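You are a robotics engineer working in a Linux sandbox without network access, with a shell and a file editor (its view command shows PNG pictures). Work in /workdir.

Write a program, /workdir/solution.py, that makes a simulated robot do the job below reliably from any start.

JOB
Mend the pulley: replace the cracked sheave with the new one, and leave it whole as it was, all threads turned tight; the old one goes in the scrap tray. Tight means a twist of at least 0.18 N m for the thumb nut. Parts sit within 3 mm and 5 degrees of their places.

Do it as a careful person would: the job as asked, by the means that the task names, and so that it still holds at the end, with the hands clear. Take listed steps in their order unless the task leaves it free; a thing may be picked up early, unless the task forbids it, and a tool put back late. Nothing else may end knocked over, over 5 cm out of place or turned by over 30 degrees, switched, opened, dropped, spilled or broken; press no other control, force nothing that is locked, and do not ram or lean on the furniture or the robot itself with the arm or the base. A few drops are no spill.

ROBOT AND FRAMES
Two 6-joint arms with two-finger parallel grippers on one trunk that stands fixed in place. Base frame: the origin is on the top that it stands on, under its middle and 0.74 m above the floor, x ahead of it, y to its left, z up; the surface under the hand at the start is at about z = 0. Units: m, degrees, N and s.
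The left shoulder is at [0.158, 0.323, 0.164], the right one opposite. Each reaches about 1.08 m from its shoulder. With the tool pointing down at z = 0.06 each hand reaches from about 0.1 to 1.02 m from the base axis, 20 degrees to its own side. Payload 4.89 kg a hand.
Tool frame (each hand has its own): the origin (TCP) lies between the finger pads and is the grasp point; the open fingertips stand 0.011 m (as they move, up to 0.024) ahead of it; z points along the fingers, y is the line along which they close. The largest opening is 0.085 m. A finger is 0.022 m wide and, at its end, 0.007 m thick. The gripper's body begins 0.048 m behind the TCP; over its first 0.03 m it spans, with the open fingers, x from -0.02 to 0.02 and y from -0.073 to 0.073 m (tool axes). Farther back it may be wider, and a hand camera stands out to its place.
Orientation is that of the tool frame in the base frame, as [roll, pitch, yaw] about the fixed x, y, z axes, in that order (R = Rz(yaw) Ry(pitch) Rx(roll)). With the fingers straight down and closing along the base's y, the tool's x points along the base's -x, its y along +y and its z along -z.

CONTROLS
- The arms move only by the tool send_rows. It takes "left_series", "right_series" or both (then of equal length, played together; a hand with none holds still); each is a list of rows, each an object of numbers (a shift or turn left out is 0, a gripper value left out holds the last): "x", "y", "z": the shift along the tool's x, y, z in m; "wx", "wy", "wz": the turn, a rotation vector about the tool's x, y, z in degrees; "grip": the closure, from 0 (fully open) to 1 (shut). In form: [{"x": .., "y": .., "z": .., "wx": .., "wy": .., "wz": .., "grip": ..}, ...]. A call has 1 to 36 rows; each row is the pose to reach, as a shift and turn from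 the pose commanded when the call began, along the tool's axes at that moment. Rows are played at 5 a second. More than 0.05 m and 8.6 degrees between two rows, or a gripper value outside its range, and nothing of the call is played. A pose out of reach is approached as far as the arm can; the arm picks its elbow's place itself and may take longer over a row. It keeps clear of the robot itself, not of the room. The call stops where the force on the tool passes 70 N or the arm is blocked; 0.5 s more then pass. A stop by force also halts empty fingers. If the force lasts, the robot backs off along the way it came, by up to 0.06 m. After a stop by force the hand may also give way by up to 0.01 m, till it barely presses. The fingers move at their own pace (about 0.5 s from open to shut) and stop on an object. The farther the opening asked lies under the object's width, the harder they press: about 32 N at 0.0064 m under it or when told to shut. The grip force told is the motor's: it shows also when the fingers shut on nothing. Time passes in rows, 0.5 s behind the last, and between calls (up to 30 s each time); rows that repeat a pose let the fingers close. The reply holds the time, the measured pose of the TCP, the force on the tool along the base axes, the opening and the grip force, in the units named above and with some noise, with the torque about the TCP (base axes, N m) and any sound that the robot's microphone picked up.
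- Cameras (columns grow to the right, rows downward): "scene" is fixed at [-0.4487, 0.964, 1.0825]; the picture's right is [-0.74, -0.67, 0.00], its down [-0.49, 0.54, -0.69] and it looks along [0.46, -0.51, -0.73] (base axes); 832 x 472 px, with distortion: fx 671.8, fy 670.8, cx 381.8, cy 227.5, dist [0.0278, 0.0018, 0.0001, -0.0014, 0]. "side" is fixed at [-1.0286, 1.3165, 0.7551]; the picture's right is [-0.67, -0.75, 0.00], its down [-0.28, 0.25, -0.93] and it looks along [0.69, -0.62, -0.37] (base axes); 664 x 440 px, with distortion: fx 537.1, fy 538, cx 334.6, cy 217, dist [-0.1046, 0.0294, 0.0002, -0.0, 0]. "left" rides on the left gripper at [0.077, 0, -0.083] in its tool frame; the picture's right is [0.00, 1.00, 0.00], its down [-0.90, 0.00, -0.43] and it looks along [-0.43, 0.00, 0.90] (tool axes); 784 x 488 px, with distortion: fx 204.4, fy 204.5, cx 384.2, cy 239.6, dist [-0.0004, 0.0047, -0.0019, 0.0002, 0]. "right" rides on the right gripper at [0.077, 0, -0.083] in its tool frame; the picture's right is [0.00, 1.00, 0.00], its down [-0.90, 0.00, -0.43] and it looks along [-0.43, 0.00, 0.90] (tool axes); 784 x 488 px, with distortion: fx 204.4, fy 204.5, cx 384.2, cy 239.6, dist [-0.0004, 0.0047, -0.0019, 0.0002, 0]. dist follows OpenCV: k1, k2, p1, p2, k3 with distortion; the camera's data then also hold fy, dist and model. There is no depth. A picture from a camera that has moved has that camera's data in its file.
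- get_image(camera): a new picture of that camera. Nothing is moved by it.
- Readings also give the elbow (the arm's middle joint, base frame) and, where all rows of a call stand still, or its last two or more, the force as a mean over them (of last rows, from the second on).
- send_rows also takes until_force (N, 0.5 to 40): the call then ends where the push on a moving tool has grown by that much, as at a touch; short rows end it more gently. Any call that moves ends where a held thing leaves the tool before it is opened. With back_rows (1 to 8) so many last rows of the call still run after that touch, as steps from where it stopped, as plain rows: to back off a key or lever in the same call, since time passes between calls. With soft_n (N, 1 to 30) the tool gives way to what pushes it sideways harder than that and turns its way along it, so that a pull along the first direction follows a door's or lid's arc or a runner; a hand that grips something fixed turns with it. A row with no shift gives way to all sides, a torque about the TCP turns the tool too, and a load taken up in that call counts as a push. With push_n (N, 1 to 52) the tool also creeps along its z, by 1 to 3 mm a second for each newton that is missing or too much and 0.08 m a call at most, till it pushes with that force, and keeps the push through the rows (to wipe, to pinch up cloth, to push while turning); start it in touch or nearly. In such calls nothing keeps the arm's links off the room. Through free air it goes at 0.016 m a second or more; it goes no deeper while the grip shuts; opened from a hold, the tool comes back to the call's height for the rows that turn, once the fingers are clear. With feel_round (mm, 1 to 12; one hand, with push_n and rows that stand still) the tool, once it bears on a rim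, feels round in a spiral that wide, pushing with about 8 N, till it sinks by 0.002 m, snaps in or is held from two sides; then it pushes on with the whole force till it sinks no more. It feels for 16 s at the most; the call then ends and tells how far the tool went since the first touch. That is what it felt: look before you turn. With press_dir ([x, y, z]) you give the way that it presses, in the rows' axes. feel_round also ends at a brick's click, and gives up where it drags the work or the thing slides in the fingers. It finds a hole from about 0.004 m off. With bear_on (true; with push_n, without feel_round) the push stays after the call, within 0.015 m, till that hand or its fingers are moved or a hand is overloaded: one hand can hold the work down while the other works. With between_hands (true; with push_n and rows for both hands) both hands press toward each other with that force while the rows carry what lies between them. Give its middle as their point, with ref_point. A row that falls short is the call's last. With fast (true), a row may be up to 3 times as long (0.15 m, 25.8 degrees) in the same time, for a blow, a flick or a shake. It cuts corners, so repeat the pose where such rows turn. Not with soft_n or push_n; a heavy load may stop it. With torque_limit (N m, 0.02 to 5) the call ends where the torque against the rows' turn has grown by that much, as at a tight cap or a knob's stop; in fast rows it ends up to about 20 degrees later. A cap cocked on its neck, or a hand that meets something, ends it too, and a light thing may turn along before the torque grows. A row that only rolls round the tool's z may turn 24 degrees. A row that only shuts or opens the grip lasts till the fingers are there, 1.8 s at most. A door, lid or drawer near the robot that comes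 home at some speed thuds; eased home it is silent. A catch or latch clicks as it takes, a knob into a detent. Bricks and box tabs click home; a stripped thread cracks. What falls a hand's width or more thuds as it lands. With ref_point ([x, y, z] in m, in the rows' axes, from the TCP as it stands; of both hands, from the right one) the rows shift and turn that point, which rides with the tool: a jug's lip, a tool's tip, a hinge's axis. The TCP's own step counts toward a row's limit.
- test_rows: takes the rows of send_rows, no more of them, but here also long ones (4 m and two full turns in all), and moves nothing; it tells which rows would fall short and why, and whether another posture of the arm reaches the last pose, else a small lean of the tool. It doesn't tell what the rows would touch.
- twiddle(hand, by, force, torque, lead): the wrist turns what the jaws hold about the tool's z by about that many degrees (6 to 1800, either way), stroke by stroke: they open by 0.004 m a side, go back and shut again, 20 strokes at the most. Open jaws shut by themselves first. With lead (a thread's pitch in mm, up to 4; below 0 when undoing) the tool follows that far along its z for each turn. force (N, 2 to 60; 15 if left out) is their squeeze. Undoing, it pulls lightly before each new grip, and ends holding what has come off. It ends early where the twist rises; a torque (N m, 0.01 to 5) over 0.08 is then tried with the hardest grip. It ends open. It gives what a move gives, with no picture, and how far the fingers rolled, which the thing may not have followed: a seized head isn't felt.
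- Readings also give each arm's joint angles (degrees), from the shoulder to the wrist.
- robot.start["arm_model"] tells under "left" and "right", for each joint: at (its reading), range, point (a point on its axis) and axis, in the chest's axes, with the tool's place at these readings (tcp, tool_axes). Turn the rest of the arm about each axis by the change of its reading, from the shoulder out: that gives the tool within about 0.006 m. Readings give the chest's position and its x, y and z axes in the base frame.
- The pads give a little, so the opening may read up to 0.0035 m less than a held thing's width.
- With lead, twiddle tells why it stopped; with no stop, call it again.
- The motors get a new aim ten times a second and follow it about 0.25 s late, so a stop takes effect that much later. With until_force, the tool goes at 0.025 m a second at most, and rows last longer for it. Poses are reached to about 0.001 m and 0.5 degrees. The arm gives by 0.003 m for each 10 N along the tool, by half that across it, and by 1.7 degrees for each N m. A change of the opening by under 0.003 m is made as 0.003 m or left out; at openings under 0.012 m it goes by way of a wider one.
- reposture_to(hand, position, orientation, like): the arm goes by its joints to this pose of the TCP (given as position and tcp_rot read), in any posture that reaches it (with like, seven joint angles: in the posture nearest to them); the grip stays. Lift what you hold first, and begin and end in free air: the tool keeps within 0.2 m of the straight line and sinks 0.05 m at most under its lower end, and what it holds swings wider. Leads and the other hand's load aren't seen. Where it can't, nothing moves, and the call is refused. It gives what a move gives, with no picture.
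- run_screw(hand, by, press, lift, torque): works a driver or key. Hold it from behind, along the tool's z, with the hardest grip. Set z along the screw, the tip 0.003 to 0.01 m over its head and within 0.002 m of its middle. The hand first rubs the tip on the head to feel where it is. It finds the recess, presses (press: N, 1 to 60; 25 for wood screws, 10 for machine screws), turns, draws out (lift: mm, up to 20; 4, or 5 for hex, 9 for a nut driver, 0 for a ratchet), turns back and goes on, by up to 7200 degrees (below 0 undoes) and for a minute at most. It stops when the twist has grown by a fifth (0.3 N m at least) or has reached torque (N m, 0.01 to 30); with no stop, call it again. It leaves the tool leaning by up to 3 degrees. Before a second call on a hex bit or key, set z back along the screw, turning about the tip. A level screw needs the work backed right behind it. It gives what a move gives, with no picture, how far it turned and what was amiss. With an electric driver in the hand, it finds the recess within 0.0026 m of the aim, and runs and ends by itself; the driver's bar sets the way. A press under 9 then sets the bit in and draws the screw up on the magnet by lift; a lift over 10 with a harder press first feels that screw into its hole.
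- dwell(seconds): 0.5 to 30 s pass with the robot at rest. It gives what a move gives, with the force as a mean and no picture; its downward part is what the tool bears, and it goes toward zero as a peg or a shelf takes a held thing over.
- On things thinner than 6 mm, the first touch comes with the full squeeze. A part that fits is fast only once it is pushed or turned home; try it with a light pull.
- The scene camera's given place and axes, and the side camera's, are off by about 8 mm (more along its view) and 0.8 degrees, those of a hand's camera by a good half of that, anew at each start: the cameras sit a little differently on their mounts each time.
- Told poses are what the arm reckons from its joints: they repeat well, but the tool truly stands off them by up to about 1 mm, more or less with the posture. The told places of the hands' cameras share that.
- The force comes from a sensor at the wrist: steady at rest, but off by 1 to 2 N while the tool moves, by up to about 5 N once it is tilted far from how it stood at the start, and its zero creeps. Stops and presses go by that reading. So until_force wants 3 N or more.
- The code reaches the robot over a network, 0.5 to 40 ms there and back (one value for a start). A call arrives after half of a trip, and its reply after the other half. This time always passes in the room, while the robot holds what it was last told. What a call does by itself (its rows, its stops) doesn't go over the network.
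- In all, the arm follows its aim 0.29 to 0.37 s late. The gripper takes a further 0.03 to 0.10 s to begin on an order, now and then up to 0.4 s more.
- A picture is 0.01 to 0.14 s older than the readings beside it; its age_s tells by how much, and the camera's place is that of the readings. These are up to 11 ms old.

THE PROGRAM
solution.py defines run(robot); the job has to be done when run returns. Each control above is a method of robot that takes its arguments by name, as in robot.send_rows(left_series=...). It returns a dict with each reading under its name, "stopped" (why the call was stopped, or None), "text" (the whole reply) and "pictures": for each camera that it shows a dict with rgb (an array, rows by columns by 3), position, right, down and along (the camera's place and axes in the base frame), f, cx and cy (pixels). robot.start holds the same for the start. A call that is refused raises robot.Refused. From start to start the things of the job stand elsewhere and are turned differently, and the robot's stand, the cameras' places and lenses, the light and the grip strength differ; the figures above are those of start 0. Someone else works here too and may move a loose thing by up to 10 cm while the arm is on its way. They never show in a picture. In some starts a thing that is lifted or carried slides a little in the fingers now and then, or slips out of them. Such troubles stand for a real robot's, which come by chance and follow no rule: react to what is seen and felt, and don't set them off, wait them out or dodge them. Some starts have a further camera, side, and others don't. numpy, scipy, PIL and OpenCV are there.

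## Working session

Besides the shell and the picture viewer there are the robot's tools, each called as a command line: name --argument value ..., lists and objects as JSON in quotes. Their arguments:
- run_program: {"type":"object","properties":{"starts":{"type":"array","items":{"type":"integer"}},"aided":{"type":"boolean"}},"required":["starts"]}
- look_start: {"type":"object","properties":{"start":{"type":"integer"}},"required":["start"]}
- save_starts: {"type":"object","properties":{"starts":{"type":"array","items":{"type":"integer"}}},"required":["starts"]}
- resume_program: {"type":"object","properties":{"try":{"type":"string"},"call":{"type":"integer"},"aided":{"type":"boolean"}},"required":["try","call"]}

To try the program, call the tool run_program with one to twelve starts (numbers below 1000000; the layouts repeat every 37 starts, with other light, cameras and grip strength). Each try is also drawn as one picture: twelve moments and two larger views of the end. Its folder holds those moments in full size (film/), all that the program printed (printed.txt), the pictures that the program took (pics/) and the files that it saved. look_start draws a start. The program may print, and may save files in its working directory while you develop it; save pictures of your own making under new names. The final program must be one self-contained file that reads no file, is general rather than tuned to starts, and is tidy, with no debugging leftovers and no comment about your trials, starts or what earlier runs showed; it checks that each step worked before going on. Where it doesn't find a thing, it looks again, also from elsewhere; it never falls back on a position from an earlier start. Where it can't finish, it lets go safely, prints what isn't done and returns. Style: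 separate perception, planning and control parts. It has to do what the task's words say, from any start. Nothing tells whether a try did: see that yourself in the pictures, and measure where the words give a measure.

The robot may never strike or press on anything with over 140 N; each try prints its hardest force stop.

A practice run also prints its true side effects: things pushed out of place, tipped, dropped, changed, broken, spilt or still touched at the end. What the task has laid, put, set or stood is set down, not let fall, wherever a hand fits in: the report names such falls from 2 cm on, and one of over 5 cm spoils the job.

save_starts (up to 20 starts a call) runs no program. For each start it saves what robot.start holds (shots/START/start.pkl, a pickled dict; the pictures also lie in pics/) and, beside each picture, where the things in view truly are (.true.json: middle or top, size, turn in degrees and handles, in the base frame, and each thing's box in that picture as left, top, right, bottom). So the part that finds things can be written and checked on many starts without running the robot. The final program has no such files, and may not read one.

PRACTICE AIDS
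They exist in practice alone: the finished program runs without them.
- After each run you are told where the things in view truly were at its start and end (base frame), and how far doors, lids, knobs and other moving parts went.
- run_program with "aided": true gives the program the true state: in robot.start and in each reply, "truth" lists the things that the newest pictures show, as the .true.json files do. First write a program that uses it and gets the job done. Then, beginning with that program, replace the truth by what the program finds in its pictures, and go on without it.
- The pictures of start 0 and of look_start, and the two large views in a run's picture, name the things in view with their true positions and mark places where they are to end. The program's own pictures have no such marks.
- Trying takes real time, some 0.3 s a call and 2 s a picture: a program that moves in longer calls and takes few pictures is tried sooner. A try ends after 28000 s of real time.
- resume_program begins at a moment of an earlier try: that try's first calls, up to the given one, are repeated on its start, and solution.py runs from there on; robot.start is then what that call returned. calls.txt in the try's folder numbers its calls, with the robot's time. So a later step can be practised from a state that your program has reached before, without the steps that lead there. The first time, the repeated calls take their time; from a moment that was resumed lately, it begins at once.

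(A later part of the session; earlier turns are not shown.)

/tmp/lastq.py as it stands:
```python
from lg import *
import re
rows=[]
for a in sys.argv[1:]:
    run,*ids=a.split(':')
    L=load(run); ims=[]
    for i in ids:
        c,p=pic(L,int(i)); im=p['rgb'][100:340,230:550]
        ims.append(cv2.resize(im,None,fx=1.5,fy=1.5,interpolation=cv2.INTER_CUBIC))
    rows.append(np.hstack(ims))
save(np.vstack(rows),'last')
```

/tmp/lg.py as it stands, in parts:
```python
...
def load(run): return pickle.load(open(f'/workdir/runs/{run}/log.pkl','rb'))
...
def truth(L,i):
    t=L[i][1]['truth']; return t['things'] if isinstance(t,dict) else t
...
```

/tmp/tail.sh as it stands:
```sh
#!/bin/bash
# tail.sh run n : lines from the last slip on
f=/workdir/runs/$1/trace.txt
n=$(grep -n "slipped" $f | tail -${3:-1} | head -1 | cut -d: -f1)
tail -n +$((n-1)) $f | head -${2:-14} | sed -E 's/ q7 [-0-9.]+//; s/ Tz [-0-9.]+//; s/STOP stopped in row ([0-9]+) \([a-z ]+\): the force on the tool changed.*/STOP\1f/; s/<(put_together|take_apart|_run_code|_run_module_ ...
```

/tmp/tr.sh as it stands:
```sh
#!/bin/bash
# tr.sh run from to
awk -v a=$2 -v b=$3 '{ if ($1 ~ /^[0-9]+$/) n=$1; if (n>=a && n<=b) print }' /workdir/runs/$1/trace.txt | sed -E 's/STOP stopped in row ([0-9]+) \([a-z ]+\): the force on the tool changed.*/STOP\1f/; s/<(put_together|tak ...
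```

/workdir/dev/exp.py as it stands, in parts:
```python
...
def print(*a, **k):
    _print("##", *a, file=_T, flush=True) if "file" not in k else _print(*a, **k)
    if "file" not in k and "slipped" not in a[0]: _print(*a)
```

```bash
cd /workdir; cat src/a_base.py | sed -n 14,310p
```

```text
# ======================================================================================
# Geometry and the model of the things
# ======================================================================================

UP = np.array([0.0, 0.0, 1.0])


class Trouble(Exception):
    """A step that can't be done; the text says which."""


def frame(position=(0, 0, 0), rotation=None):
    pose = np.eye(4)
    pose[:3, 3] = position
    if rotation is not None:
        pose[:3, :3] = rotation
    return pose


def turn(axis, degrees):
    return Rotation.from_euler(axis, degrees, degrees=True).as_matrix()


def flat(x, y, z, yaw=0.0):
    """The pose of a thing that lies level."""
    return frame((x, y, z), turn("z", yaw))


def twist(six):
    """The pose given by a shift and a rotation vector in radians."""
    return frame(six[:3], Rotation.from_rotvec(six[3:]).as_matrix())


def inverse(pose):
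    return frame(-pose[:3, :3].T @ pose[:3, 3], pose[:3, :3].T)


def carry(pose, points):
    return np.asarray(points) @ pose[:3, :3].T + pose[:3, 3]


def shifted(pose, by):
    """The pose moved along the base axes."""
    return frame(pose[:3, 3] + by, pose[:3, :3])


def at_height(pose, z):
    return shifted(pose, (z - pose[2, 3]) * UP)


def swung(pose, centre, degrees):
    """The pose turned about the upright through a point."""
    return flat(*centre[:2], 0, degrees) @ frame((-centre[0], -centre[1], 0)) @ pose


def yaw_of(pose):
    return np.degrees(np.arctan2(pose[1, 0], pose[0, 0]))


def wrap(degrees, period=360.0):
    return (degrees + period / 2) % period - period / 2


def apart(a, b):
    """The level distance between two poses."""
    return float(np.hypot(*(a[:2, 3] - b[:2, 3])))


def tilt_of(pose):
    return np.degrees(np.arccos(np.clip(pose[2, 2], -1, 1)))


def about(axis, degrees):
    return Rotation.from_rotvec(np.radians(degrees) * np.asarray(axis) / np.linalg.norm(axis)).as_matrix()


def angle_between(a, b):
    return np.degrees(Rotation.from_matrix(a[:3, :3].T @ b[:3, :3]).magnitude())


def pointing_down(yaw, tilt=0.0):
    """Tool axes with the camera on the side away from yaw; tilt leans the tips toward yaw."""
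    return turn("z", yaw) @ np.diag([-1.0, 1.0, -1.0]) @ turn("y", -tilt)


# An upright prism whose outline lies `radius` from a stretch of the x axis, x -/+ half.
# Each mark is a circle on its faces: (x, radius, stuff inside).
Solid = namedtuple("Solid", "stuff x half radius bottom top marks", defaults=((),))

MAT_TOP, MAT_HALF = 0.003, (0.11, 0.18)
WALL_AHEAD, EDGE_RIGHT = 0.43, 0.61  # from the middle of the mat, at the least
WALL_BEYOND = 0.08  # from the table's right edge to the wall
TRAY_TOP, TRAY_FLOOR, TRAY_HALF = 0.030, 0.004, (0.065, 0.055)
LEAFLET_HALF, LEAFLET_TOP, LEAFLET_LEAN, LEAFLET_DEPTH = 0.21, 0.265, 0.165, 0.195
PLATE_HALF, PLATE_RADIUS, PLATE_TOP, SPACER_TOP = 0.036, 0.028, 0.009, 0.024
ON_SPACERS = 137  # the tilt at which the middle plate lies on an edge and its spacers
SHEAVE_RADIUS, SHEAVE_TOP = 0.026, 0.014
NUT_RADIUS, NUT_TOP, NUT_HUB, NUT_PITCH = 0.013, 0.013, 0.0045, 0.001
THREAD = 0.0057  # a nut that is only laid on its stud stands this high over its seat
STUDS, STUD_TOP, AXLE_TOP, EYE_X = (-0.046, 0.046), 0.069, 0.057, 0.085


def plate(marks=()):
    return Solid("wood", 0, PLATE_HALF, PLATE_RADIUS, 0, PLATE_TOP, marks)


def spacers(bored):
    return [Solid("wood", x, 0, 0.012, PLATE_TOP, SPACER_TOP, ((x, 0.0036, "hole"),) * bored) for x in STUDS]


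def pin(x, radius, bottom, top):
    """A steel pin; lower down it mirrors the wood and gives no edge."""
    return [Solid("mirror", x, 0, radius, bottom, top - 0.011), Solid("steel", x, 0, radius, top - 0.011, top)]


def sheave(stuff):
    return [Solid(stuff, 0, 0, SHEAVE_RADIUS - 0.0002, 0, SHEAVE_TOP, ((0, 0.0099, "brass"), (0, 0.006, "hole")))]


PLATE_HOLES, NUT_BORE = ((0, 0.0055, "hole"), *((x, 0.0036, "hole") for x in STUDS)), (0, 0.0032, "hole")
SHAPES = {
    "shell": [plate(), *spacers(False), *pin(0, 0.0039, PLATE_TOP, AXLE_TOP),
              *(solid for x in STUDS for solid in pin(x, 0.0027, SPACER_TOP, STUD_TOP - 0.0007))],
    "middle plate": [plate(PLATE_HOLES), *spacers(True)],
    "cheek": [plate(PLATE_HOLES)],
    "sheave": sheave("white"),
    "cracked sheave": sheave("olive"),
    "nut": [Solid("brass", 0, 0, NUT_RADIUS - 0.0004, NUT_HUB, NUT_TOP, (NUT_BORE,)),
            Solid("brass", 0, 0, 0.0063, 0, NUT_HUB, (NUT_BORE,))],
}
PLATES = ("shell", "middle plate", "cheek")


class Part:
    """A part of the pulley. `place` is "pulley", "loose", "hand", "tray" or "lost".

    It is `askew` if it doesn't lie flat and upright, and `fallen` from a slip till a hand has
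    set it down squarely again. `raised` is how far a nut stands over its seat. `bumps` are the
    tool poses at which the hand was stopped since the part was last taken up or let go.
    """

    def __init__(self, name, shape, x, z, place="pulley"):
        self.name, self.shape, self.place = name, shape, place
        self.seat = flat(x, 0, z)
        self.raised = 0.0
        self.pose, self.bumps = None, []
        self.fallen = self.askew = False

    @property
    def is_plate(self):
        return self.shape in PLATES

    @property
    def width(self):
        return 2 * (PLATE_RADIUS if self.is_plate else NUT_RADIUS if self.shape == "nut" else SHEAVE_RADIUS)

    @property
    def height(self):
        return max(solid.top for solid in SHAPES[self.shape])

    def discs(self):
        """The outline as discs in the part's own frame: x, y, z, radius."""
        xs = np.linspace(-PLATE_HALF, PLATE_HALF, 5) if self.is_plate else [0.0]
        return np.array([(x, 0, 0, self.width / 2) for x in xs])

    def upset(self, axis, degrees):
        """The part's own frame turned about a level line through its middle."""
        middle = frame(self.height / 2 * UP)
        return middle @ frame(rotation=about(axis, degrees)) @ inverse(middle)

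    def middle(self, pose):
        return carry(pose, self.height / 2 * UP)

    def turned_like(self, pose, other):
        """Of the poses at which the part looks the same as at this one, the nearest to another."""
        change = inverse(pose if other is None else other) @ pose
        spin = np.degrees(np.arctan2(change[1, 0] - change[0, 1], change[0, 0] + change[1, 1]))
        return pose @ flat(0, 0, 0, -180 * round(spin / 180) if self.is_plate else -spin)

    def heights(self, pose):
        """How low and how high the part reaches at this pose."""
        lean = np.sin(np.radians(tilt_of(pose)))
        heights = [carry(pose, (solid.x + side * solid.half, 0, z))[2] + rim * solid.radius * lean
                   for solid in SHAPES[self.shape] for z in (solid.bottom, solid.top) for side in (-1, 1) for rim in (-1, 1)]
        return min(heights), max(heights)

    def resting(self, pose, ground):
        """The pose, raised or lowered till the part stands on ground of this height."""
        return shifted(pose, (ground - self.heights(pose)[0]) * UP)

    def settled(self, pose, ground):
        """How the part will lie when it is let go at this pose, just over the ground."""
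        return self.resting(pose, ground) if tilt_of(pose) > 45 else flat(*pose[:2, 3], ground, yaw_of(pose))


class Bench:
    """What is known of the things on the table."""

    def __init__(self):
        self.mat = self.leaflet = self.walls = self.tray = self.pulley = None
        self.layers = [Part("lower sheave", "cracked sheave", 0, PLATE_TOP),
                       Part("middle plate", "middle plate", 0, SPACER_TOP),
                       Part("upper sheave", "sheave", 0, SPACER_TOP + PLATE_TOP),
                       Part("outer cheek", "cheek", 0, 2 * SPACER_TOP)]
        self.nuts = [Part(f"{name} thumb nut", "nut", x, 2 * SPACER_TOP + PLATE_TOP)
                     for name, x in zip(("first", "second"), STUDS)]
        self.spare = Part("new sheave", "sheave", 0, PLATE_TOP, "loose")
        self.parts = [*self.layers, self.spare, *self.nuts]

    def at(self, *places):
        return [part for part in self.parts if part.place in places and (part.pose is not None or part.place == "pulley")]

    def plate_levels(self):
        """The heights of the undersides of the plates now in the pulley, over its foot."""
        return sorted([0.0] + [part.seat[2, 3] for part in self.at("pulley") if part.is_plate])

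    def mat_margin(self, points):
        """How far inside the mat's edge each point lies; below zero it is outside."""
        local = carry(inverse(self.mat), points)
        return np.min(np.subtract(MAT_HALF, np.abs(local[..., :2])), -1)

    def by_pulley(self, part, pose):
        """Whether a part at this pose lies on the pulley or hard by it."""
        x, y, _ = carry(inverse(self.pulley) @ pose, part.discs()[:, :3]).T
        return np.hypot(np.maximum(np.abs(x) - PLATE_HALF, 0), y).min() < PLATE_RADIUS + part.width / 2 + 0.025

    def in_tray(self, point):
        return self.tray is not None and all(np.abs(carry(inverse(self.tray), (*point[:2], 0))[:2]) < TRAY_HALF)

    def ground(self, point):
        if self.in_tray(point):
            return TRAY_FLOOR
        return MAT_TOP if self.mat is None or self.mat_margin(np.append(point[:2], 0)) > 0 else 0.0

    def posts(self, without=()):
        """The loose things as upright cylinders: x, y, radius, top.

        The pulley has a "shroud" as high as its pins and the tray a "lid", unless these are left out.
        """
        posts = [np.zeros((0, 4))]

        def add(pose, points, radius, top):
            posts.append([(*carry(pose, (x, y, 0))[:2], radius, pose[2, 3] + top) for x, y in points])

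        def add_solids(pose, shape):
            for solid in SHAPES[shape]:
                xs = solid.x + np.linspace(-solid.half, solid.half, 5 if solid.half else 1)
                add(pose, [(x, 0) for x in xs], solid.radius, solid.top)

        if self.pulley is not None and "pulley" not in without:
            add(self.pulley, [(-EYE_X, 0), (EYE_X, 0)], 0.021, PLATE_TOP)
            if "shroud" in without:
                add_solids(self.pulley, "shell")
                for part in self.at("pulley"):
                    add_solids(shifted(self.pulley @ part.seat, part.raised * UP), part.shape)
            else:
                top = STUD_TOP + 0.001 + max(nut.raised for nut in self.nuts)
                add(self.pulley, [(x, 0) for x in np.linspace(-PLATE_HALF, PLATE_HALF, 5)], PLATE_RADIUS + 0.001, top)
        if self.tray is not None and "lid" in without:
            rim = [np.multiply(TRAY_HALF, point) for t in np.linspace(-1, 1, 12) for point in ((t, -1), (t, 1), (-1, t), (1, t))]
            add(self.tray, rim, 0.005, TRAY_TOP)
        elif self.tray is not None:
            cover = [(x, y) for x in np.linspace(-0.05, 0.05, 4) for y in np.linspace(-0.04, 0.04, 4)]
            add(self.tray, cover, 0.021, TRAY_TOP)
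        for part in self.at("loose"):
            if part not in without:
                middle = frame(part.middle(part.pose), part.pose[:3, :3])
                add(middle, part.discs()[:, :2], part.width / 2, part.heights(part.pose)[1] - middle[2, 3])
        return np.vstack(posts)


class Body:
    """A rigid thing. Its pose is `rest` in its parent's frame, moved by `offset`.

    `play` tells how far each of the six numbers of the offset may be expected to go.
    """

    def __init__(self, shape, rest, play, parent=None):
        self.shape, self.solids = shape, SHAPES.get(shape, [])
        self.rest, self.parent = rest, parent
        self.play = np.array(play, float) * [1, 1, 1, *[np.pi / 180] * 3]
        if self.solids and shape not in PLATES:
            self.play[5] = 1e-6  # the turn of a round thing about its axis can't be seen
        self.offset = np.zeros(6)
        self.support = 0.0
        self.seen = 0

    @property
    def pose(self):
        own = self.rest @ twist(self.offset)
        return own if self.parent is None else self.parent.pose @ own

    def chain(self):
        return [self] + ([] if self.parent is None else self.parent.chain())
```

```bash
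cd /workdir; bash /tmp/tr.sh 032_start37 475 511 170 | grep -v "come_up\|open_to\|sightings\|^ part\|^ pulley" | cut -c1-150; cat /tmp/lg.py; cat dev/hook.py | head -70
```

```text
481 r go<travel<view_of<take_stock 4 t928 [0.1464,0.2135,0.1873] q7 25.1 F [-0.8,-0.6,-0.9] Tz -0.01 op 0.0852  
482 PIC right look<view_of<take_stock<run_down
    pulley [  0.1323   0.1456   0.004  126.6486] shell 1.00/14 e(-0.9 0.1 1.5 0.6); middl 0.00/0 e(-0.7 0.6 1.0 0.6); sheav 0.00/0 e(0.3 0.6 1.0); che
    part [   0.1556    0.1824    0.003  -142.4151] nut 0.92/26 e(-1.4 -0.6 -0.0 tilt180)
    ANYHOW second thumb nut True True [0.157 0.183 0.01 ] tilt 180 | true [([0.157,0.183,0.01],180)]
483 r go<travel<hover<shove 4 t932 [0.1431,0.2095,0.1262] q7 17.7 F [-1.3,-0.3,-0.4] Tz 0.06 op 0.0  
484 r go<slide<come_down<shove 1 t933 [0.1432,0.2096,0.1262] q7 17.7 F [-1.0,-0.4,-0.5] Tz 0.04 op 0.0  
485 r lower<come_down<shove<reach_for 24 t937 [0.1434,0.2099,0.0764] q7 17.7 F [-1.1,0.2,-0.5] Tz 0.05 op 0.0 STOP15f
## Mishap: the fingers met something on their way to the second thumb nut.
490 r go<travel<view_of<take_stock 4 t942 [0.1458,0.2119,0.187] q7 25.5 F [-0.8,-0.7,-0.6] Tz -0.01 op 0.0852  
491 PIC right look<view_of<take_stock<run_down
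    pulley [  0.1322   0.1454   0.0038 127.0432] shell 1.00/14 e(-0.2 -0.2 1.3 1.0); middl 0.00/0 e(-0.8 0.4 0.8 0.0); sheav 0.00/0 e(0.2 0.4 0.8); ch
    part [   0.1555    0.1821    0.003  -142.4151] nut 0.96/25 e(-1.5 -0.9 -0.0 tilt180)
    ANYHOW second thumb nut True True [0.157 0.183 0.01 ] tilt 180 | true [([0.157,0.183,0.01],180)]
492 r go<travel<hover<shove 4 t946 [0.1425,0.2081,0.1269] q7 17.9 F [-0.9,-0.3,-0.3] Tz 0.04 op 0.0  
493 r go<slide<come_down<shove 1 t947 [0.1431,0.2091,0.1267] q7 17.9 F [-1.3,-0.3,-0.2] Tz 0.06 op 0.0  
494 r lower<come_down<shove<reach_for 24 t951 [0.1435,0.2099,0.0767] q7 17.9 F [-1.0,0.2,0.1] Tz 0.05 op 0.0 STOP15f
## Mishap: the fingers met something on their way to the second thumb nut.
499 r go<travel<view_of<take_stock 4 t956 [0.1453,0.212,0.1871] q7 25.0 F [0.0,-0.6,-0.3] Tz -0.01 op 0.0852  
500 PIC right look<view_of<take_stock<run_down
    pulley [  0.1322   0.1461   0.0038 127.4988] shell 0.93/14 e(-0.3 0.3 1.3 0.5); middl 0.00/0 e(-0.8 1.1 0.8 0.5); sheav 0.00/0 e(0.2 0.1 0.8); che
    part [   0.1555    0.1824    0.003  -142.4151] nut 0.84/25 e(-1.5 -0.6 -0.0 tilt180)
    ANYHOW second thumb nut True True [0.157 0.183 0.009] tilt 180 | true [([0.157,0.183,0.01],180)]
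501 r go<travel<hover<shove 4 t960 [0.1428,0.2098,0.1268] q7 17.9 F [-1.1,-0.4,-0.1] Tz 0.03 op 0.0  
502 r go<slide<come_down<shove 1 t961 [0.1429,0.21,0.1269] q7 17.9 F [-1.1,-0.2,0.1] Tz 0.04 op 0.0  
503 r lower<come_down<shove<reach_for 24 t966 [0.1428,0.2099,0.0529] q7 17.9 F [-0.8,0.7,0.2] Tz 0.03 op 0.0 STOP21f
## Mishap: the fingers met something on their way to the second thumb nut.
## Stopped: the fingers met something on their way to the second thumb nut. Not done: put the pulley together with the new sheave; turn the thumb nuts
511 r go<travel<rest<leave 14 t976 [0.3602,-0.2203,0.34] q7 -0.5 F [-0.6,-0.8,-0.5] Tz -0.01 op 0.0241  
import pickle,sys,cv2,numpy as np
sys.path.insert(0,'/tmp')
from sol import *
np.set_printoptions(precision=4,suppress=True,linewidth=200)
def load(run): return pickle.load(open(f'/workdir/runs/{run}/log.pkl','rb'))
def pic(L,i):
    c,p=next(iter(L[i][1]['pictures'].items())); return c,{**p,'rgb':cv2.imdecode(p['rgb'],1)}
def view(L,i,mount=(0,)*6):
    c,p=pic(L,i); r=L[i][1]
    if c in('scene','side'): return View(p)
    m=Body("camera", CAMERA_MOUNT, (0.004, 0.004, 0.004, 0.5, 0.5, 0.5)); m.offset=np.array(mount)/[1e3,1e3,1e3,57.3,57.3,57.3]
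    j=i
    while c+'_position' not in L[j][1]: j-=1
    r=L[j][1]
    return View(p,frame(r[c+'_position'],Rotation.from_euler('xyz',r[c+'_tcp_rot'],degrees=True).as_matrix()),m,r[c+'_opening'])
def truth(L,i):
    t=L[i][1]['truth']; return t['things'] if isinstance(t,dict) else t
def save(img,name): cv2.imwrite(f'/tmp/v/{name}.png',np.uint8(np.clip(img,0,255))[...,::-1])


# ---- dev tracing (not in the final file) ----
import pickle, sys, traceback, inspect, time
_T = open("trace.txt", "w"); _LOG = []; _TRUTH = [[]]; _N = [0]
np.set_printoptions(precision=4, suppress=True, linewidth=220)
def _tr(*a): print(*a, file=_T, flush=True)
def _where():
    names = [f.function for f in inspect.stack(0) if f.function not in ("_where", "_call", "call", "send", "play", "retry", "_w", "run", "_run", "<module>", "advance", "bring", "<genexpr>")]
    return "<".join(names[:4])
class _Robot:
    def __init__(s, r): s.r, s.start, s.Refused = r, r.start, r.Refused; _LOG.append(("start", r.start))
    def __getattr__(s, name):
        def call(**k):
            rep = getattr(s.r, name)(**k); _N[0] += 1
            keep = dict(rep)
            if rep.get("pictures"):
                keep["pictures"] = {c: {**p, "rgb": cv2.imencode(".png", np.asarray(p["rgb"]))[1]} for c, p in rep["pictures"].items()}
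            _LOG.append((name, keep))
            if "truth" in rep and name == "get_image":
                t = rep["truth"]; _TRUTH[0] = t["things"] if isinstance(t, dict) else t
            if name == "send_rows":
                h = "left" if "left_series" in k else "right"
                snd = [l for l in rep["text"].split("\n") if "sound" in l or "hear" in l or "short" in l]
                _tr(_N[0], h[0], _where(), len(k[h + "_series"]), "t%.0f" % rep["time_s"], rep[h + "_position"], "q7", rep[h + "_joint angles"][6], "F", rep.get(h + "_mean force", rep[h + "_contact_force"]), "Tz", rep[h + "_ft_torque"][2], "op", rep[h + "_opening"], "STOP " + rep["stopped"][:90] if rep["stopped"] else "", snd or "")
            else: _tr(_N[0], "PIC", k.get("camera"), _where())
            return rep
        return call
_TN = {"shell": "pulley shell", "cheek": "outer cheek", "nut": "thumb nut"}
def _err(b):
    p = b.pose @ frame((0.0205, 0, 0)) if b.shape == "shell" else b.pose
    c = [t for t in _TRUTH[0] if t["name"] == _TN.get(b.shape, b.shape)]
    s = "%s %.2f/%d" % (b.shape[:5], b.support, b.seen)
    if not c: return s
    t = min(c, key=lambda t: np.linalg.norm(np.array(t["centre"]) - p[:3, 3]))
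    e = (p[:3, 3] - (t["centre"][0], t["centre"][1], t["foot_top_z"][0] if b.shape != "shell" else t["centre"][2] - .0345)) * 1000
    return s + " e(%.1f %.1f %.1f" % tuple(e) + (" %.1f" % wrap(yaw_of(p) - t["yaw"] - 180) if b.shape in PLATES else "") + (" tilt%d" % t["tilt"] if t["tilt"] else "") + ")"
def _wrap(name):
    f = getattr(Perception, name)
    def _w(self, *a, **k):
        r = f(self, *a, **k)
        if name in ("pulley", "part"): _tr("   ", name, r and [np.round([*b.pose[:3, 3], yaw_of(b.pose)], 4) for b in r[0].values()][0], r and "; ".join(_err(b) for b in r[0].values()))
        elif name == "part_anyhow":
            p = a[1]; c = [t for t in _TRUTH[0] if t["name"] == _TN.get(p.shape, p.shape)]
            m = carry(p.pose, (0, 0, p.height / 2)); t = min(c, key=lambda t: np.linalg.norm(np.array(t["centre"]) - m)) if c else None
            if not r or p.askew or (t and t["tilt"]): _tr("    ANYHOW", p.name, r, p.askew, np.round(m, 3), "tilt %.0f" % tilt_of(p.pose), "| true", [(t["centre"], t["tilt"]) for t in (c if not r else [t]) if t])
        elif name == "in_hand": _tr("    in_hand", _err(r), np.round(r.offset * [1e3, 1e3, 1e3, 57.3, 57.3, 57.3], 1))
        elif name == "calibrate": _tr("    calibrate", r, np.round(a[0][0][0].mount.offset * [1e3, 1e3, 1e3, 57.3, 57.3, 57.3], 2))
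        elif name == "sightings" and len(a) < 5: _tr("    sightings", a[1].name, [tuple(round(float(x), 3) for x in s) for s in r[:3]])
        elif name == "room": _tr("    room", r, *[np.round([*p[:2, 3], yaw_of(p)], 3) for p in (self.bench.mat, self.bench.leaflet) if p is not None])
        elif name == "tray": _tr("    tray", r, r and np.round([*self.bench.tray[:2, 3], yaw_of(self.bench.tray)], 3))
        return r
    setattr(Perception, name, _w)
for _n in ("part_anyhow", "pulley", "part", "in_hand", "calibrate", "sightings", "room", "tray"): _wrap(_n)
_print, _run = print, run
def print(*a, **k):
    if "file" not in k: _print("##", *a, file=_T, flush=True)
    _print(*a, **k)
def run(robot):
    try: _run(_Robot(robot))
    except Exception: _print(traceback.format_exc()[-900:]); _tr(traceback.format_exc())
    finally: pickle.dump(_LOG, open("log.pkl", "wb"))
```

```bash
cd /tmp; python3 lastq.py 032_start37:462:470:480 2>&1 | tail -1; grep -n "PIC" /workdir/runs/032_start37/trace.txt | tail -8
```

```text
StopIteration
585:449 PIC right look<reach_for<take<_take2
596:457 PIC right look<view_of<fell_home<find_part
599:459 PIC right look<view_of<inspect<find_part
605:462 PIC right look<reach_for<take<_take2
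617:470 PIC right look<view_of<take_stock<run_down
634:482 PIC right look<view_of<take_stock<run_down
648:491 PIC right look<view_of<take_stock<run_down
662:500 PIC right look<view_of<take_stock<run_down
```

```bash
cd /tmp; cat > k1.py <<'EOF'
from lg import *
L=load('032_start37')
for i in (464,474,485,494,503):
    r=L[i][1]; print(i, r['text'][:700].replace('\n',' | '))
    print()
print([ (t['name'],t['centre'],t['tilt']) for t in truth(L,482)])
EOF
python3 k1.py; python3 lastq.py 032_start37:462:470:482
```

```text
464 time_s: 901.2 | left_position: [-0.0403, 0.8296, 0.3401] | left_tcp_rot: [-180.0, 0.2, -57.8] | left_contact_force: [0.3, -0.3, -0.3] | left_ft_torque: [0.05, 0.01, 0.0] | left_opening: 0.0709 | left_grip_force: 0.0 | left_joint angles: [-122.3, -12.6, 0.0, 102.1, 89.7, 90.0, -0.1] | left_elbow: [0.1151, 0.3449, 0.579] | right_position: [0.1636, 0.1875, 0.0721] | right_tcp_rot: [179.9, 35.0, 33.3] | right_contact_force: [-1.2, 0.4, 0.0] | right_ft_torque: [-0.06, -0.17, 0.11] | right_opening: 0.0439 | right_grip_force: 0.3 | right_joint angles: [61.5, 39.1, 0.0, 76.7, 84.1, 74.4, -156.4] | right_elbow: [0.1821, -0.1811, 0.4941] | right joints allow a turn about the tool's z of: [330.0, -10.0] | chest position: [0.0, 0.0, 0.164

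474 time_s: 921.3 | left_position: [-0.0403, 0.8296, 0.3401] | left_tcp_rot: [-180.0, 0.2, -57.8] | left_contact_force: [0.3, -0.3, -0.3] | left_ft_torque: [0.03, 0.01, 0.0] | left_opening: 0.0709 | left_grip_force: 0.0 | left_joint angles: [-122.3, -12.6, 0.0, 102.1, 89.7, 90.0, -0.1] | left_elbow: [0.1151, 0.3449, 0.579] | right_position: [0.1435, 0.2107, 0.0526] | right_tcp_rot: [179.8, -24.9, -132.3] | right_contact_force: [-1.1, -0.5, -0.5] | right_ft_torque: [0.02, -0.12, 0.03] | right_opening: 0.0 | right_grip_force: 21.4 | right_joint angles: [67.1, 39.4, 0.0, 78.0, 93.8, 81.8, 17.7] | right_elbow: [0.1591, -0.169, 0.4932] | right joints allow a turn about the tool's z of: [150.0, -190.0] | chest position: [0.0, 0.0, 0.164

485 time_s: 936.9 | left_position: [-0.0403, 0.8296, 0.3401] | left_tcp_rot: [-180.0, 0.2, -57.8] | left_contact_force: [0.2, -0.4, -0.2] | left_ft_torque: [0.06, 0.01, -0.01] | left_opening: 0.0709 | left_grip_force: 0.1 | left_joint angles: [-122.3, -12.6, 0.0, 102.1, 89.7, 90.0, -0.1] | left_elbow: [0.115, 0.345, 0.5789] | right_position: [0.1434, 0.2099, 0.0764] | right_tcp_rot: [-179.9, -25.1, -132.2] | right_contact_force: [-1.1, 0.2, -0.5] | right_ft_torque: [-0.03, -0.16, 0.05] | right_opening: 0.0 | right_grip_force: 32.1 | right_joint angles: [67.2, 38.1, 0.0, 76.4, 90.6, 82.0, 17.7] | right_elbow: [0.1549, -0.176, 0.4991] | right joints allow a turn about the tool's z of: [150.0, -190.0] | chest position: [0.0, 0.0, 0.1

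494 time_s: 950.7 | left_position: [-0.0403, 0.8296, 0.3401] | left_tcp_rot: [-180.0, 0.2, -57.8] | left_contact_force: [0.2, -0.5, -0.7] | left_ft_torque: [0.07, 0.02, -0.01] | left_opening: 0.0709 | left_grip_force: 0.1 | left_joint angles: [-122.3, -12.6, 0.0, 102.1, 89.7, 90.0, -0.1] | left_elbow: [0.115, 0.345, 0.5789] | right_position: [0.1435, 0.2099, 0.0767] | right_tcp_rot: [179.9, -25.0, -132.5] | right_contact_force: [-1.0, 0.2, 0.1] | right_ft_torque: [0.04, -0.18, 0.05] | right_opening: 0.0 | right_grip_force: 31.8 | right_joint angles: [67.0, 37.9, 0.0, 76.8, 90.9, 81.7, 17.9] | right_elbow: [0.155, -0.177, 0.4999] | right joints allow a turn about the tool's z of: [150.0, -190.0] | chest position: [0.0, 0.0, 0.1641]

503 time_s: 966.1 | left_position: [-0.0403, 0.8296, 0.3401] | left_tcp_rot: [-180.0, 0.2, -57.8] | left_contact_force: [0.3, -0.3, -0.6] | left_ft_torque: [0.04, 0.02, -0.01] | left_opening: 0.0709 | left_grip_force: 0.0 | left_joint angles: [-122.3, -12.6, 0.0, 102.1, 89.7, 90.0, -0.1] | left_elbow: [0.115, 0.3449, 0.579] | right_position: [0.1428, 0.2099, 0.0529] | right_tcp_rot: [-179.9, -25.0, -132.5] | right_contact_force: [-0.8, 0.7, 0.2] | right_ft_torque: [-0.02, -0.08, 0.03] | right_opening: 0.0 | right_grip_force: 28.8 | right_joint angles: [67.2, 39.4, 0.0, 77.9, 93.5, 81.9, 17.9] | right_elbow: [0.158, -0.169, 0.493] | right joints allow a turn about the tool's z of: [150.0, -190.0] | chest position: [0.0, 0.0, 0.1641
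Traceback (most recent call last):
  File "/tmp/k1.py", line 6, in <module>
    print([ (t['name'],t['centre'],t['tilt']) for t in truth(L,482)])
                       ~^^^^^^^^^^
KeyError: 'centre'
```

View /tmp/v/last.png

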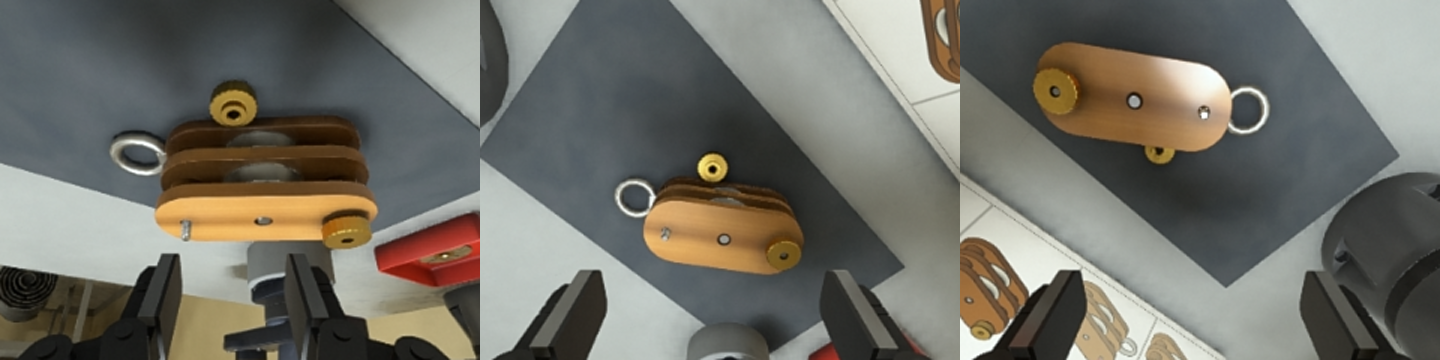

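```bash
cd /workdir; f() { bash /tmp/tail.sh $1 $2 $3 150 | grep -v "come_up\|open_to\|sightings\|^ part\|^ pulley\|go<slide<come_down"; }; echo == 7; f 032_start7 62 1; echo == 12;  f 032_start12 60 2 | head -44
```

```text
== 7
353 r go<travel<hover<line_up 3 t684 [0.3149,0.0436,0.1117] F [0.4,0.3,-0.3] op 0.0385 
## Mishap: the first thumb nut slipped from the fingers.
354 r go<travel<view_of<fell_home 8 t686 [0.2905,0.0507,0.1525] F [0.0,0.0,-0.5] op 0.0853 
355 PIC right look<view_of<fell_home<find_part
356 r go<travel<view_of<inspect 10 t690 [0.3078,0.0702,0.1284] F [0.0,0.3,0.1] op 0.0853 
357 PIC right look<view_of<inspect<find_part
 ANYHOW first thumb nut True True [0.312 0.055 0.014] tilt 47 | true [([0.314,0.053,0.017],132)]
358 r go<travel<hover<reach_for 10 t695 [0.3249,0.0449,0.1221] F [-1.3,0.3,-1.0] op 0.0439 
359 PIC right look<reach_for<take
 ANYHOW first thumb nut False True [0.312 0.055 0.014] tilt 47 | true [([0.254,0.127,0.01],0),([0.314,0.053,0.017],132)]
360 r go<travel<view_of<fell_home 21 t702 [0.2875,0.0508,0.1535] F [0.5,0.5,-0.2] op 0.0848 
361 PIC right look<view_of<fell_home<find_part
362 r go<travel<view_of<inspect 2 t704 [0.3319,0.0721,0.1279] F [0.0,0.2,0.3] op 0.0848 
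363 PIC right look<view_of<inspect<find_part
 ANYHOW first thumb nut True True [0.314 0.056 0.01 ] tilt 180 | true [([0.314,0.053,0.017],132)]
364 r go<travel<hover<shove 8 t710 [0.3408,0.0792,0.1255] F [-0.3,-0.6,-1.2] op 0.0 
366 r lower<come_down<shove<reach_for 24 t715 [0.3422,0.0795,0.0711] F [0.9,-0.3,0.0] op 0.0 STOP17f
## Mishap: the fingers met something on their way to the first thumb nut.
371 r go<travel<view_of<take_stock 5 t720 [0.3453,0.0798,0.1879] F [0.2,0.4,-0.3] op 0.0848 
372 PIC right look<view_of<take_stock<run_down
 ANYHOW first thumb nut True True [0.314 0.056 0.01 ] tilt 180 | true [([0.315,0.055,0.016],136)]
 ANYHOW second thumb nut False False [0.253 0.126 0.01 ] tilt 0 | true [([0.254,0.127,0.01],0),([0.315,0.055,0.016],136)]
373 r go<travel<hover<shove 4 t727 [0.3381,0.0799,0.1263] F [-0.2,-0.1,-0.2] op 0.0 
375 r lower<come_down<shove<reach_for 24 t733 [0.3378,0.0796,0.0516] F [-0.6,0.0,-0.7] op 0.0 STOP22f
## Mishap: the fingers met something on their way to the first thumb nut.
382 r go<travel<view_of<take_stock 4 t740 [0.3416,0.0802,0.1869] F [0.5,0.3,-0.2] op 0.0853 
383 PIC right look<view_of<take_stock<run_down
 ANYHOW first thumb nut True True [0.316 0.055 0.016] tilt 90 | true [([0.314,0.056,0.016],142)]
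 ANYHOW second thumb nut False False [0.253 0.126 0.01 ] tilt 0 | true [([0.254,0.127,0.01],0),([0.314,0.056,0.016],142)]
384 r go<travel<hover<reach_for 6 t746 [0.3224,0.0519,0.1249] F [-0.2,0.5,-0.1] op 0.0445 
385 PIC right look<reach_for<take
== 12
224 r go<slide<rise<take 6 t507 [0.1752,-0.0101,0.072] F [-1.1,-0.7,0.1] op 0.0381 
## Mishap: the second thumb nut slipped from the fingers.
## Stopped: the second thumb nut slipped from the fingers. Not done: take the pulley apart; put the cracked sheave in the scrap tray; put the pulley t
227 r go<travel<rest<leave 17 t514 [0.2588,-0.1107,0.144] F [-0.4,-0.4,-0.4] op 0.0621 
228 r go<travel<rest<leave 13 t517 [0.3098,-0.1649,0.241] F [-0.3,0.0,-0.8] op 0.0621 
229 r go<travel<rest<leave 13 t520 [0.3604,-0.2203,0.3403] F [0.0,-0.3,-0.3] op 0.0621 
```

```bash
cd /workdir; g() { bash /tmp/tr.sh $1 $2 $3 170 | grep -v "come_up\|open_to\|sightings\|^ *part\|^ *pulley\|go<slide<come_down\|PIC" | sed -E 's/ q7 [-0-9.]+//; s/ Tz [-0-9.]+//; s/ F \[[^]]*\]//; s/  +/ /g; s/go<travel<//'| cut -c1-140; }; echo == 7; g 032_start7 385 425 | head -30; echo == 12; grep -n "##" runs/032_start12/trace.txt | head -1;  g 032_start12 150 226 | head -60
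```

```text
== 7
 ANYHOW first thumb nut True True [0.312 0.056 0.014] tilt 50 | true [([0.314,0.056,0.016],142)]
386 r hover<reach_for 4 t750 [0.3256,0.0459,0.1245] op 0.0445 
 ANYHOW first thumb nut True True [0.32 0.056 0.013] tilt 40 | true [([0.314,0.056,0.016],142)]
388 r hover<shove 8 t757 [0.3086,0.0249,0.1295] op 0.0 
390 r lower<come_down<shove<reach_for 24 t763 [0.308,0.0244,0.0355] op 0.0 
391 r shove<reach_for<take<_take2 30 t770 [0.3385,0.046,0.0362] op 0.0 
392 r go<slide<shove<reach_for 1 t771 [0.3303,0.0399,0.036] op 0.0 
393 r go<slide<rise<shove 7 t773 [0.3302,0.0398,0.1287] op 0.0 
394 r view_of<inspect 6 t775 [0.3545,0.0521,0.1282] op 0.0853 
 ANYHOW first thumb nut True True [0.317 0.064 0.011] tilt 26 | true [([0.319,0.063,0.014],157)]
396 r hover<reach_for 13 t780 [0.3331,0.0552,0.1191] op 0.0445 
 ANYHOW first thumb nut True True [0.317 0.062 0.015] tilt 27 | true [([0.319,0.063,0.014],157)]
399 r lower<come_down<take<_take2 22 t789 [0.3333,0.0528,0.0322] op 0.0445 
400 r shut_on<grasp<take<_take2 1 t790 [0.3334,0.0528,0.0323] op 0.0252 
401 r go<slide<rise<take 11 t793 [0.3329,0.053,0.1187] op 0.0252 
402 r hover<park 4 t794 [0.3556,0.0319,0.0785] op 0.0252 
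403 r lower<set_down<park<run_down 18 t798 [0.3562,0.032,0.0338] op 0.0252 STOP17f
405 r go<slide<rise<let_go 4 t801 [0.3552,0.0319,0.0838] op 0.0437 
406 r hover<reach_for 5 t803 [0.3487,0.0362,0.0751] op 0.0437 
 ANYHOW first thumb nut True True [0.349 0.036 0.01 ] tilt 180 | true [([0.349,0.036,0.01],180)]
408 r hover<reach_for 11 t808 [0.3568,0.043,0.0726] op 0.0437 
 ANYHOW first thumb nut True False [0.35 0.036 0.01 ] tilt 0 | true [([0.349,0.036,0.01],180)]
410 r hover<reach_for 10 t814 [0.3498,0.0352,0.0747] op 0.0437 
 ANYHOW first thumb nut True True [0.349 0.035 0.01 ] tilt 180 | true [([0.349,0.036,0.01],180)]
412 r hover<reach_for 10 t819 [0.357,0.0419,0.0722] op 0.0437 
 ANYHOW first thumb nut True False [0.35 0.035 0.01 ] tilt 0 | true [([0.349,0.036,0.01],180)]
414 r hover<reach_for 10 t824 [0.3497,0.0352,0.0748] op 0.0437 
 ANYHOW first thumb nut True True [0.349 0.035 0.01 ] tilt 180 | true [([0.349,0.036,0.01],180)]
## Mishap: the first thumb nut isn't where it was seen.
417 r hover<reach_for 10 t830 [0.3571,0.0419,0.0723] op 0.0437 
== 12
140:## Mishap: the second thumb nut slipped from the fingers.
150 r hover<shove 4 t295 [0.1723,0.0168,0.132] op 0.0 
152 r lower<come_down<shove<reach_for 24 t301 [0.1729,0.0165,0.0392] op 0.0 
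153 r shove<reach_for<take<_take2 30 t305 [0.1634,0.0309,0.0422] op 0.0 STOP17f
154 r go<slide<shove<reach_for 1 t306 [0.1679,0.022,0.0388] op 0.0 
155 r go<slide<rise<shove 7 t308 [0.1686,0.023,0.132] op 0.0 
156 r view_of<inspect 3 t310 [0.1327,0.0374,0.1272] op 0.0851 
 ANYHOW second thumb nut True True [0.168 0.05 0.016] tilt 90 | true [([0.168,0.05,0.016],90)]
158 r hover<shove 4 t319 [0.1483,0.0721,0.1311] op 0.0 
160 r lower<come_down<shove<reach_for 24 t325 [0.1477,0.0715,0.0392] op 0.0 
161 r shove<reach_for<take<_take2 30 t329 [0.1595,0.0418,0.041] op 0.0 STOP18f
162 r go<slide<shove<reach_for 1 t330 [0.1561,0.0504,0.0382] op 0.0 
163 r go<slide<rise<shove 7 t332 [0.1564,0.0507,0.1315] op 0.0 
164 r view_of<inspect 8 t335 [0.1621,0.0356,0.127] op 0.0851 
 ANYHOW second thumb nut True True [0.177 0.03 0.016] tilt 90 | true [([0.177,0.03,0.016],90)]
166 r hover<reach_for 10 t340 [0.1668,0.0196,0.1235] op 0.0445 
 ANYHOW second thumb nut True True [0.177 0.031 0.016] tilt 90 | true [([0.177,0.03,0.016],90)]
169 r lower<come_down<take<_take2 23 t346 [0.1666,0.0206,0.0745] op 0.0445 STOP15f
## Mishap: the fingers met something on their way to the second thumb nut.
174 r view_of<take_stock 10 t352 [0.1629,0.0187,0.1866] op 0.0851 
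 ANYHOW second thumb nut True True [0.178 0.03 0.016] tilt 90 | true [([0.177,0.03,0.016],90)]
176 r hover<shove 4 t362 [0.1565,0.0535,0.1323] op 0.0 
178 r lower<come_down<shove<reach_for 24 t368 [0.1567,0.0542,0.0386] op 0.0 
179 r shove<reach_for<take<_take2 30 t372 [0.162,0.0375,0.042] op 0.0 STOP17f
180 r go<slide<shove<reach_for 1 t373 [0.1592,0.0476,0.042] op 0.0 
181 r go<slide<rise<shove 7 t375 [0.1592,0.0474,0.1347] op 0.0 
182 r view_of<inspect 7 t378 [0.1649,0.032,0.1286] op 0.0851 
 ANYHOW second thumb nut True True [0.181 0.024 0.016] tilt 90 | true [([0.181,0.024,0.016],90)]
184 r hover<shove 7 t389 [0.16,0.0473,0.1319] op 0.0 
186 r lower<come_down<shove<reach_for 24 t395 [0.1605,0.0473,0.039] op 0.0 
187 r shove<reach_for<take<_take2 30 t399 [0.1638,0.0337,0.0414] op 0.0 STOP15f
188 r go<slide<shove<reach_for 1 t400 [0.1608,0.0422,0.0391] op 0.0 
189 r go<slide<rise<shove 7 t402 [0.1609,0.0427,0.1322] op 0.0 
190 r view_of<inspect 7 t404 [0.1661,0.0279,0.1269] op 0.0851 
 ANYHOW second thumb nut True True [0.18 0.023 0.016] tilt 90 | true [([0.181,0.023,0.016],90)]
192 r hover<shove 7 t417 [0.159,0.0466,0.1312] op 0.0 
194 r lower<come_down<shove<reach_for 24 t423 [0.1583,0.046,0.0393] op 0.0 
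195 r shove<reach_for<take<_take2 30 t426 [0.1623,0.0328,0.0411] op 0.0 STOP15f
196 r go<slide<shove<reach_for 1 t427 [0.1602,0.0416,0.0385] op 0.0 
197 r go<slide<rise<shove 7 t429 [0.16,0.0419,0.1317] op 0.0 
198 r view_of<inspect 7 t432 [0.166,0.0276,0.1273] op 0.0851 
 ANYHOW second thumb nut True True [0.18 0.022 0.016] tilt 90 | true [([0.18,0.022,0.016],90)]
200 r hover<reach_for 10 t437 [0.174,0.0229,0.1264] op 0.044 
 ANYHOW second thumb nut True True [0.182 0.023 0.017] tilt 99 | true [([0.18,0.022,0.016],90)]
202 r hover<shove 5 t448 [0.1608,0.0498,0.1336] op 0.0 
204 r lower<come_down<shove<reach_for 24 t452 [0.1606,0.05,0.0788] op 0.0 STOP17f
## Mishap: the fingers met something on their way to the second thumb nut.
209 r view_of<take_stock 4 t458 [0.1571,0.0499,0.1868] op 0.0851 
 ANYHOW second thumb nut True True [0.181 0.022 0.016] tilt 90 | true [([0.18,0.022,0.016],90)]
211 r hover<shove 3 t470 [0.1582,0.0482,0.1325] op 0.0 
213 r lower<come_down<shove<reach_for 24 t476 [0.1587,0.0473,0.0385] op 0.0 
214 r shove<reach_for<take<_take2 30 t483 [0.1624,0.0111,0.04] op 0.0 
215 r go<slide<shove<reach_for 1 t484 [0.1612,0.0204,0.0386] op 0.0 
216 r go<slide<rise<shove 7 t486 [0.1612,0.0208,0.1313] op 0.0 
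217 r view_of<inspect 6 t488 [0.1662,0.0043,0.128] op 0.0851 
 ANYHOW second thumb nut True True [ 0.185 -0.002 0.016] tilt 90 | true [([0.184,-0.002,0.016],90)]
219 r hover<reach_for 15 t494 [0.1753,-0.0109,0.1171] op 0.044 
 ANYHOW second thumb nut True True [ 0.185 -0.002 0.016] tilt 90 | true [([0.184,-0.002,0.016],90)]
222 r lower<come_down<take<_take2 23 t503 [0.1749,-0.0104,0.027] op 0.044 
223 r shut_on<grasp<take<_take2 1 t504 [0.1749,-0.0104,0.0271] op 0.0248 
224 r go<slide<rise<take 6 t507 [0.1752,-0.0101,0.072] op 0.0381 
```

```bash
cd /workdir; grep -n "def \|^class " src/b_vision.py | cut -c1-140 | tr '\n' ';'; echo; sed -n '/    def part(/,/    def in_hand(/p' src/b_vision.py
```

```text
32:def finger_tip(opening):;38:def box_corners(*spans):;42:def balance_white(rgb):;57:class View:;60:    def __init__(self, picture, tool=None, mount=None, opening=None):;73:    def pose(self):;76:    def project(self, points):;88:    def mask_gripper(self, opening):;104:    def sample(self, pixels, image=None):;108:    def shows(self, pixels):;114:def outline(x, half, radius, step):;127:def entry_depth(solid, eye, rays):;131:    def slab(axis, low, high):;150:def first_hit(bodies, eye, targets):;172:def intrudes(body, others, sunk=0.0):;186:def is_double(view, body, others):;195:def contour(body, eye, step):;223:def match_edges(view, body, scene, reach):;263:def misfit(edges):;269:def refine(matches, free, spread):;293:def fit(views, scene, free, reaches=(5, 3, 2, 1.5)):;309:def exposure(view, body, part):;322:def shades(view):;332:def rings(shade, inner, outer, z, half=0.0):;339:def border(shade, corners, gap, sides=range(4)):;352:def oblong(half, z):;356:def probes_for(shape, z):;371:def on_edge(part, tilt, height):;395:def seek(views, probes, centre, span, yaws=(0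,), cell=0.002, count=4):;405:        def window(shade, point):;441:class Perception:;444:    def __init__(self, bench):;447:    def stack(self, pose, play=ON_TABLE):;456:    def backdrop(self, without=None):;463:    def taken(self, sighting, without):;470:    def room(self, views):;485:    def tray(self, view, centre, span):;491:    def pulley(self, view, centre, span, play=ON_TABLE, also=()):;509:    def note_pulley(self, bodies):;515:    def sightings(self, view, part, centre, span, height=MAT_TOP):;522:    def part(self, view, part, centre, span, play=ON_TABLE):;533:    def guesses(self, view, part, centre, span):;553:    def part_anyhow(self, view, part, centre, span):;561:        def fitted(guess, play):;586:    def is_discoloured(self, view, sheave):;593:    def in_hand(self, view, part, grip):;600:    def calibrate(self, findings):;
    def part(self, view, part, centre, span, play=ON_TABLE):
        """Find a part that lies flat on the table; gives its body and edges, or None."""
        for sighting in self.sightings(view, part, centre, span):
            foot = self.bench.ground((sighting.x, sighting.y))
            body = Body(part.shape, flat(sighting.x, sighting.y, foot, sighting.yaw), play)
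            edges = fit([view], [body] + self.backdrop(part), [body], (6, 4, 2.5, 1.5))
            if body.support > 0.55 and exposure(view, body, part) > 0.45 and abs(body.offset[2]) < 0.004 + play[2]:
                part.pose, part.askew = flat(*body.pose[:3, 3], yaw_of(body.pose)), False
                return {part: body}, edges
        return None

    def guesses(self, view, part, centre, span):
        """Poses from which to fit a part that may lie anyhow, each with its play."""
        ground, nut = self.bench.ground, part.shape == "nut"
        leans = [np.eye(4), *(part.upset(axis, degrees) for axis in np.eye(3)[:2] for degrees in (-22, 22))]
        for height in (MAT_TOP, 0.015, 0.037, 0.062):
            for _, x, y, yaw in self.sightings(view, part, centre, span, height)[:2]:
                if nut and height == MAT_TOP:
                    yield flat(x, y, ground((x, y))) @ part.upset((1, 0, 0), 180), ON_TABLE
                yield from ((flat(x, y, height, yaw) @ lean, ANYHOW) for lean in leans)
        steep = [(90, MAT_TOP, ON_RIM)] + [(62, MAT_TOP, ANYHOW)] * (not nut)
        steep += [(ON_SPACERS, MAT_TOP, ANYHOW)] * (part.shape == "middle plate")
        steep += [(90, MAT_TOP + PLATE_TOP, ANYHOW)] * (part.shape == "cracked sheave")
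        for tilt, height, play in steep:
            pose, probes = on_edge(part, tilt, height)
            for sighting in seek([view], probes, centre, span, (0,) if nut else range(0, 360, 5), count=5):
                score, x, y, found_yaw = sighting
                if score > 0.25 and (height > MAT_TOP or not self.taken(sighting, part)):
                    for yaw in range(0, 360, 30) if nut else (found_yaw,):
                        yield flat(x, y, ground((x, y)) - MAT_TOP, yaw) @ pose, play

    def part_anyhow(self, view, part, centre, span):
        """Find a part that may also lean on other things, lie on them or be upset; True if it is found."""
        ground, others, last = self.bench.ground, self.backdrop(part), part.pose
        guesses = [(last, ANYHOW)] if part.askew else []
        found = self.part(view, part, centre, span)
        if found and found[0][part].support > 0.78 and not part.fallen:
            return True

        def fitted(guess, play):
            """The worth of the best pose near a guess, and that pose. Lying steadily counts in its favour."""
            body = Body(part.shape, guess, play)
            fit([view], [body] + others, [body], (10, 7, 5, 3, 2, 1.5))
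            if part.shape == "middle plate" and body.support > 0.4:
                other_way_up = Body(part.shape, body.pose @ frame(PLATE_TOP * UP, turn("x", 180)), play)
                fit([view], [other_way_up] + others, [other_way_up], (1.5,))
                body = max(body, other_way_up, key=lambda body: body.support)
            afloat = part.heights(body.pose)[0] - ground(body.pose[:2, 3])
            propped = afloat < 0.003 or intrudes(body, others, 0.014)
            exposed = exposure(view, body, part)
            if (not -0.006 < afloat < (0.08 if propped else 0.012) or intrudes(body, others) or is_double(view, body, others)
                    or exposed < 0.45 or play is ON_RIM and body.support < 0.69):
                return 0.0, None
            return body.support * min(exposed / 0.7, 1) + (0.15 * propped if play is ANYHOW else 0.3), body.pose

        level = found and not intrudes(found[0][part], others, 0.004)
        fits = itertools.starmap(fitted, [*guesses, *self.guesses(view, part, centre, span)])
        _, pose = max((found[0][part].support + 0.25 if level else 0.76, None), *fits, (0.0, None), key=lambda fit: fit[0])
        if pose is not None:
            foot = ground(pose[:2, 3])
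            part.askew = bool(tilt_of(pose) > 5 or pose[2, 3] > foot + 0.004)
            part.pose = part.turned_like(pose, last) if part.askew else flat(*pose[:2, 3], foot, yaw_of(pose))
        return bool(found) or pose is not None

    def is_discoloured(self, view, sheave):
        """Whether a sheave's face has the cracked one's dull yellow instead of white."""
        ring, _ = outline(0, 0, 0.018, 0.003)
        pixels = view.project(carry(sheave.pose, ring + SHEAVE_TOP * UP))[None]
        colours = view.sample(pixels)[view.shows(pixels)]
        return len(colours) > 10 and np.median(colours[:, 2] / (colours[:, 1] + 1)) < 0.7

    def in_hand(self, view, part, grip):
```

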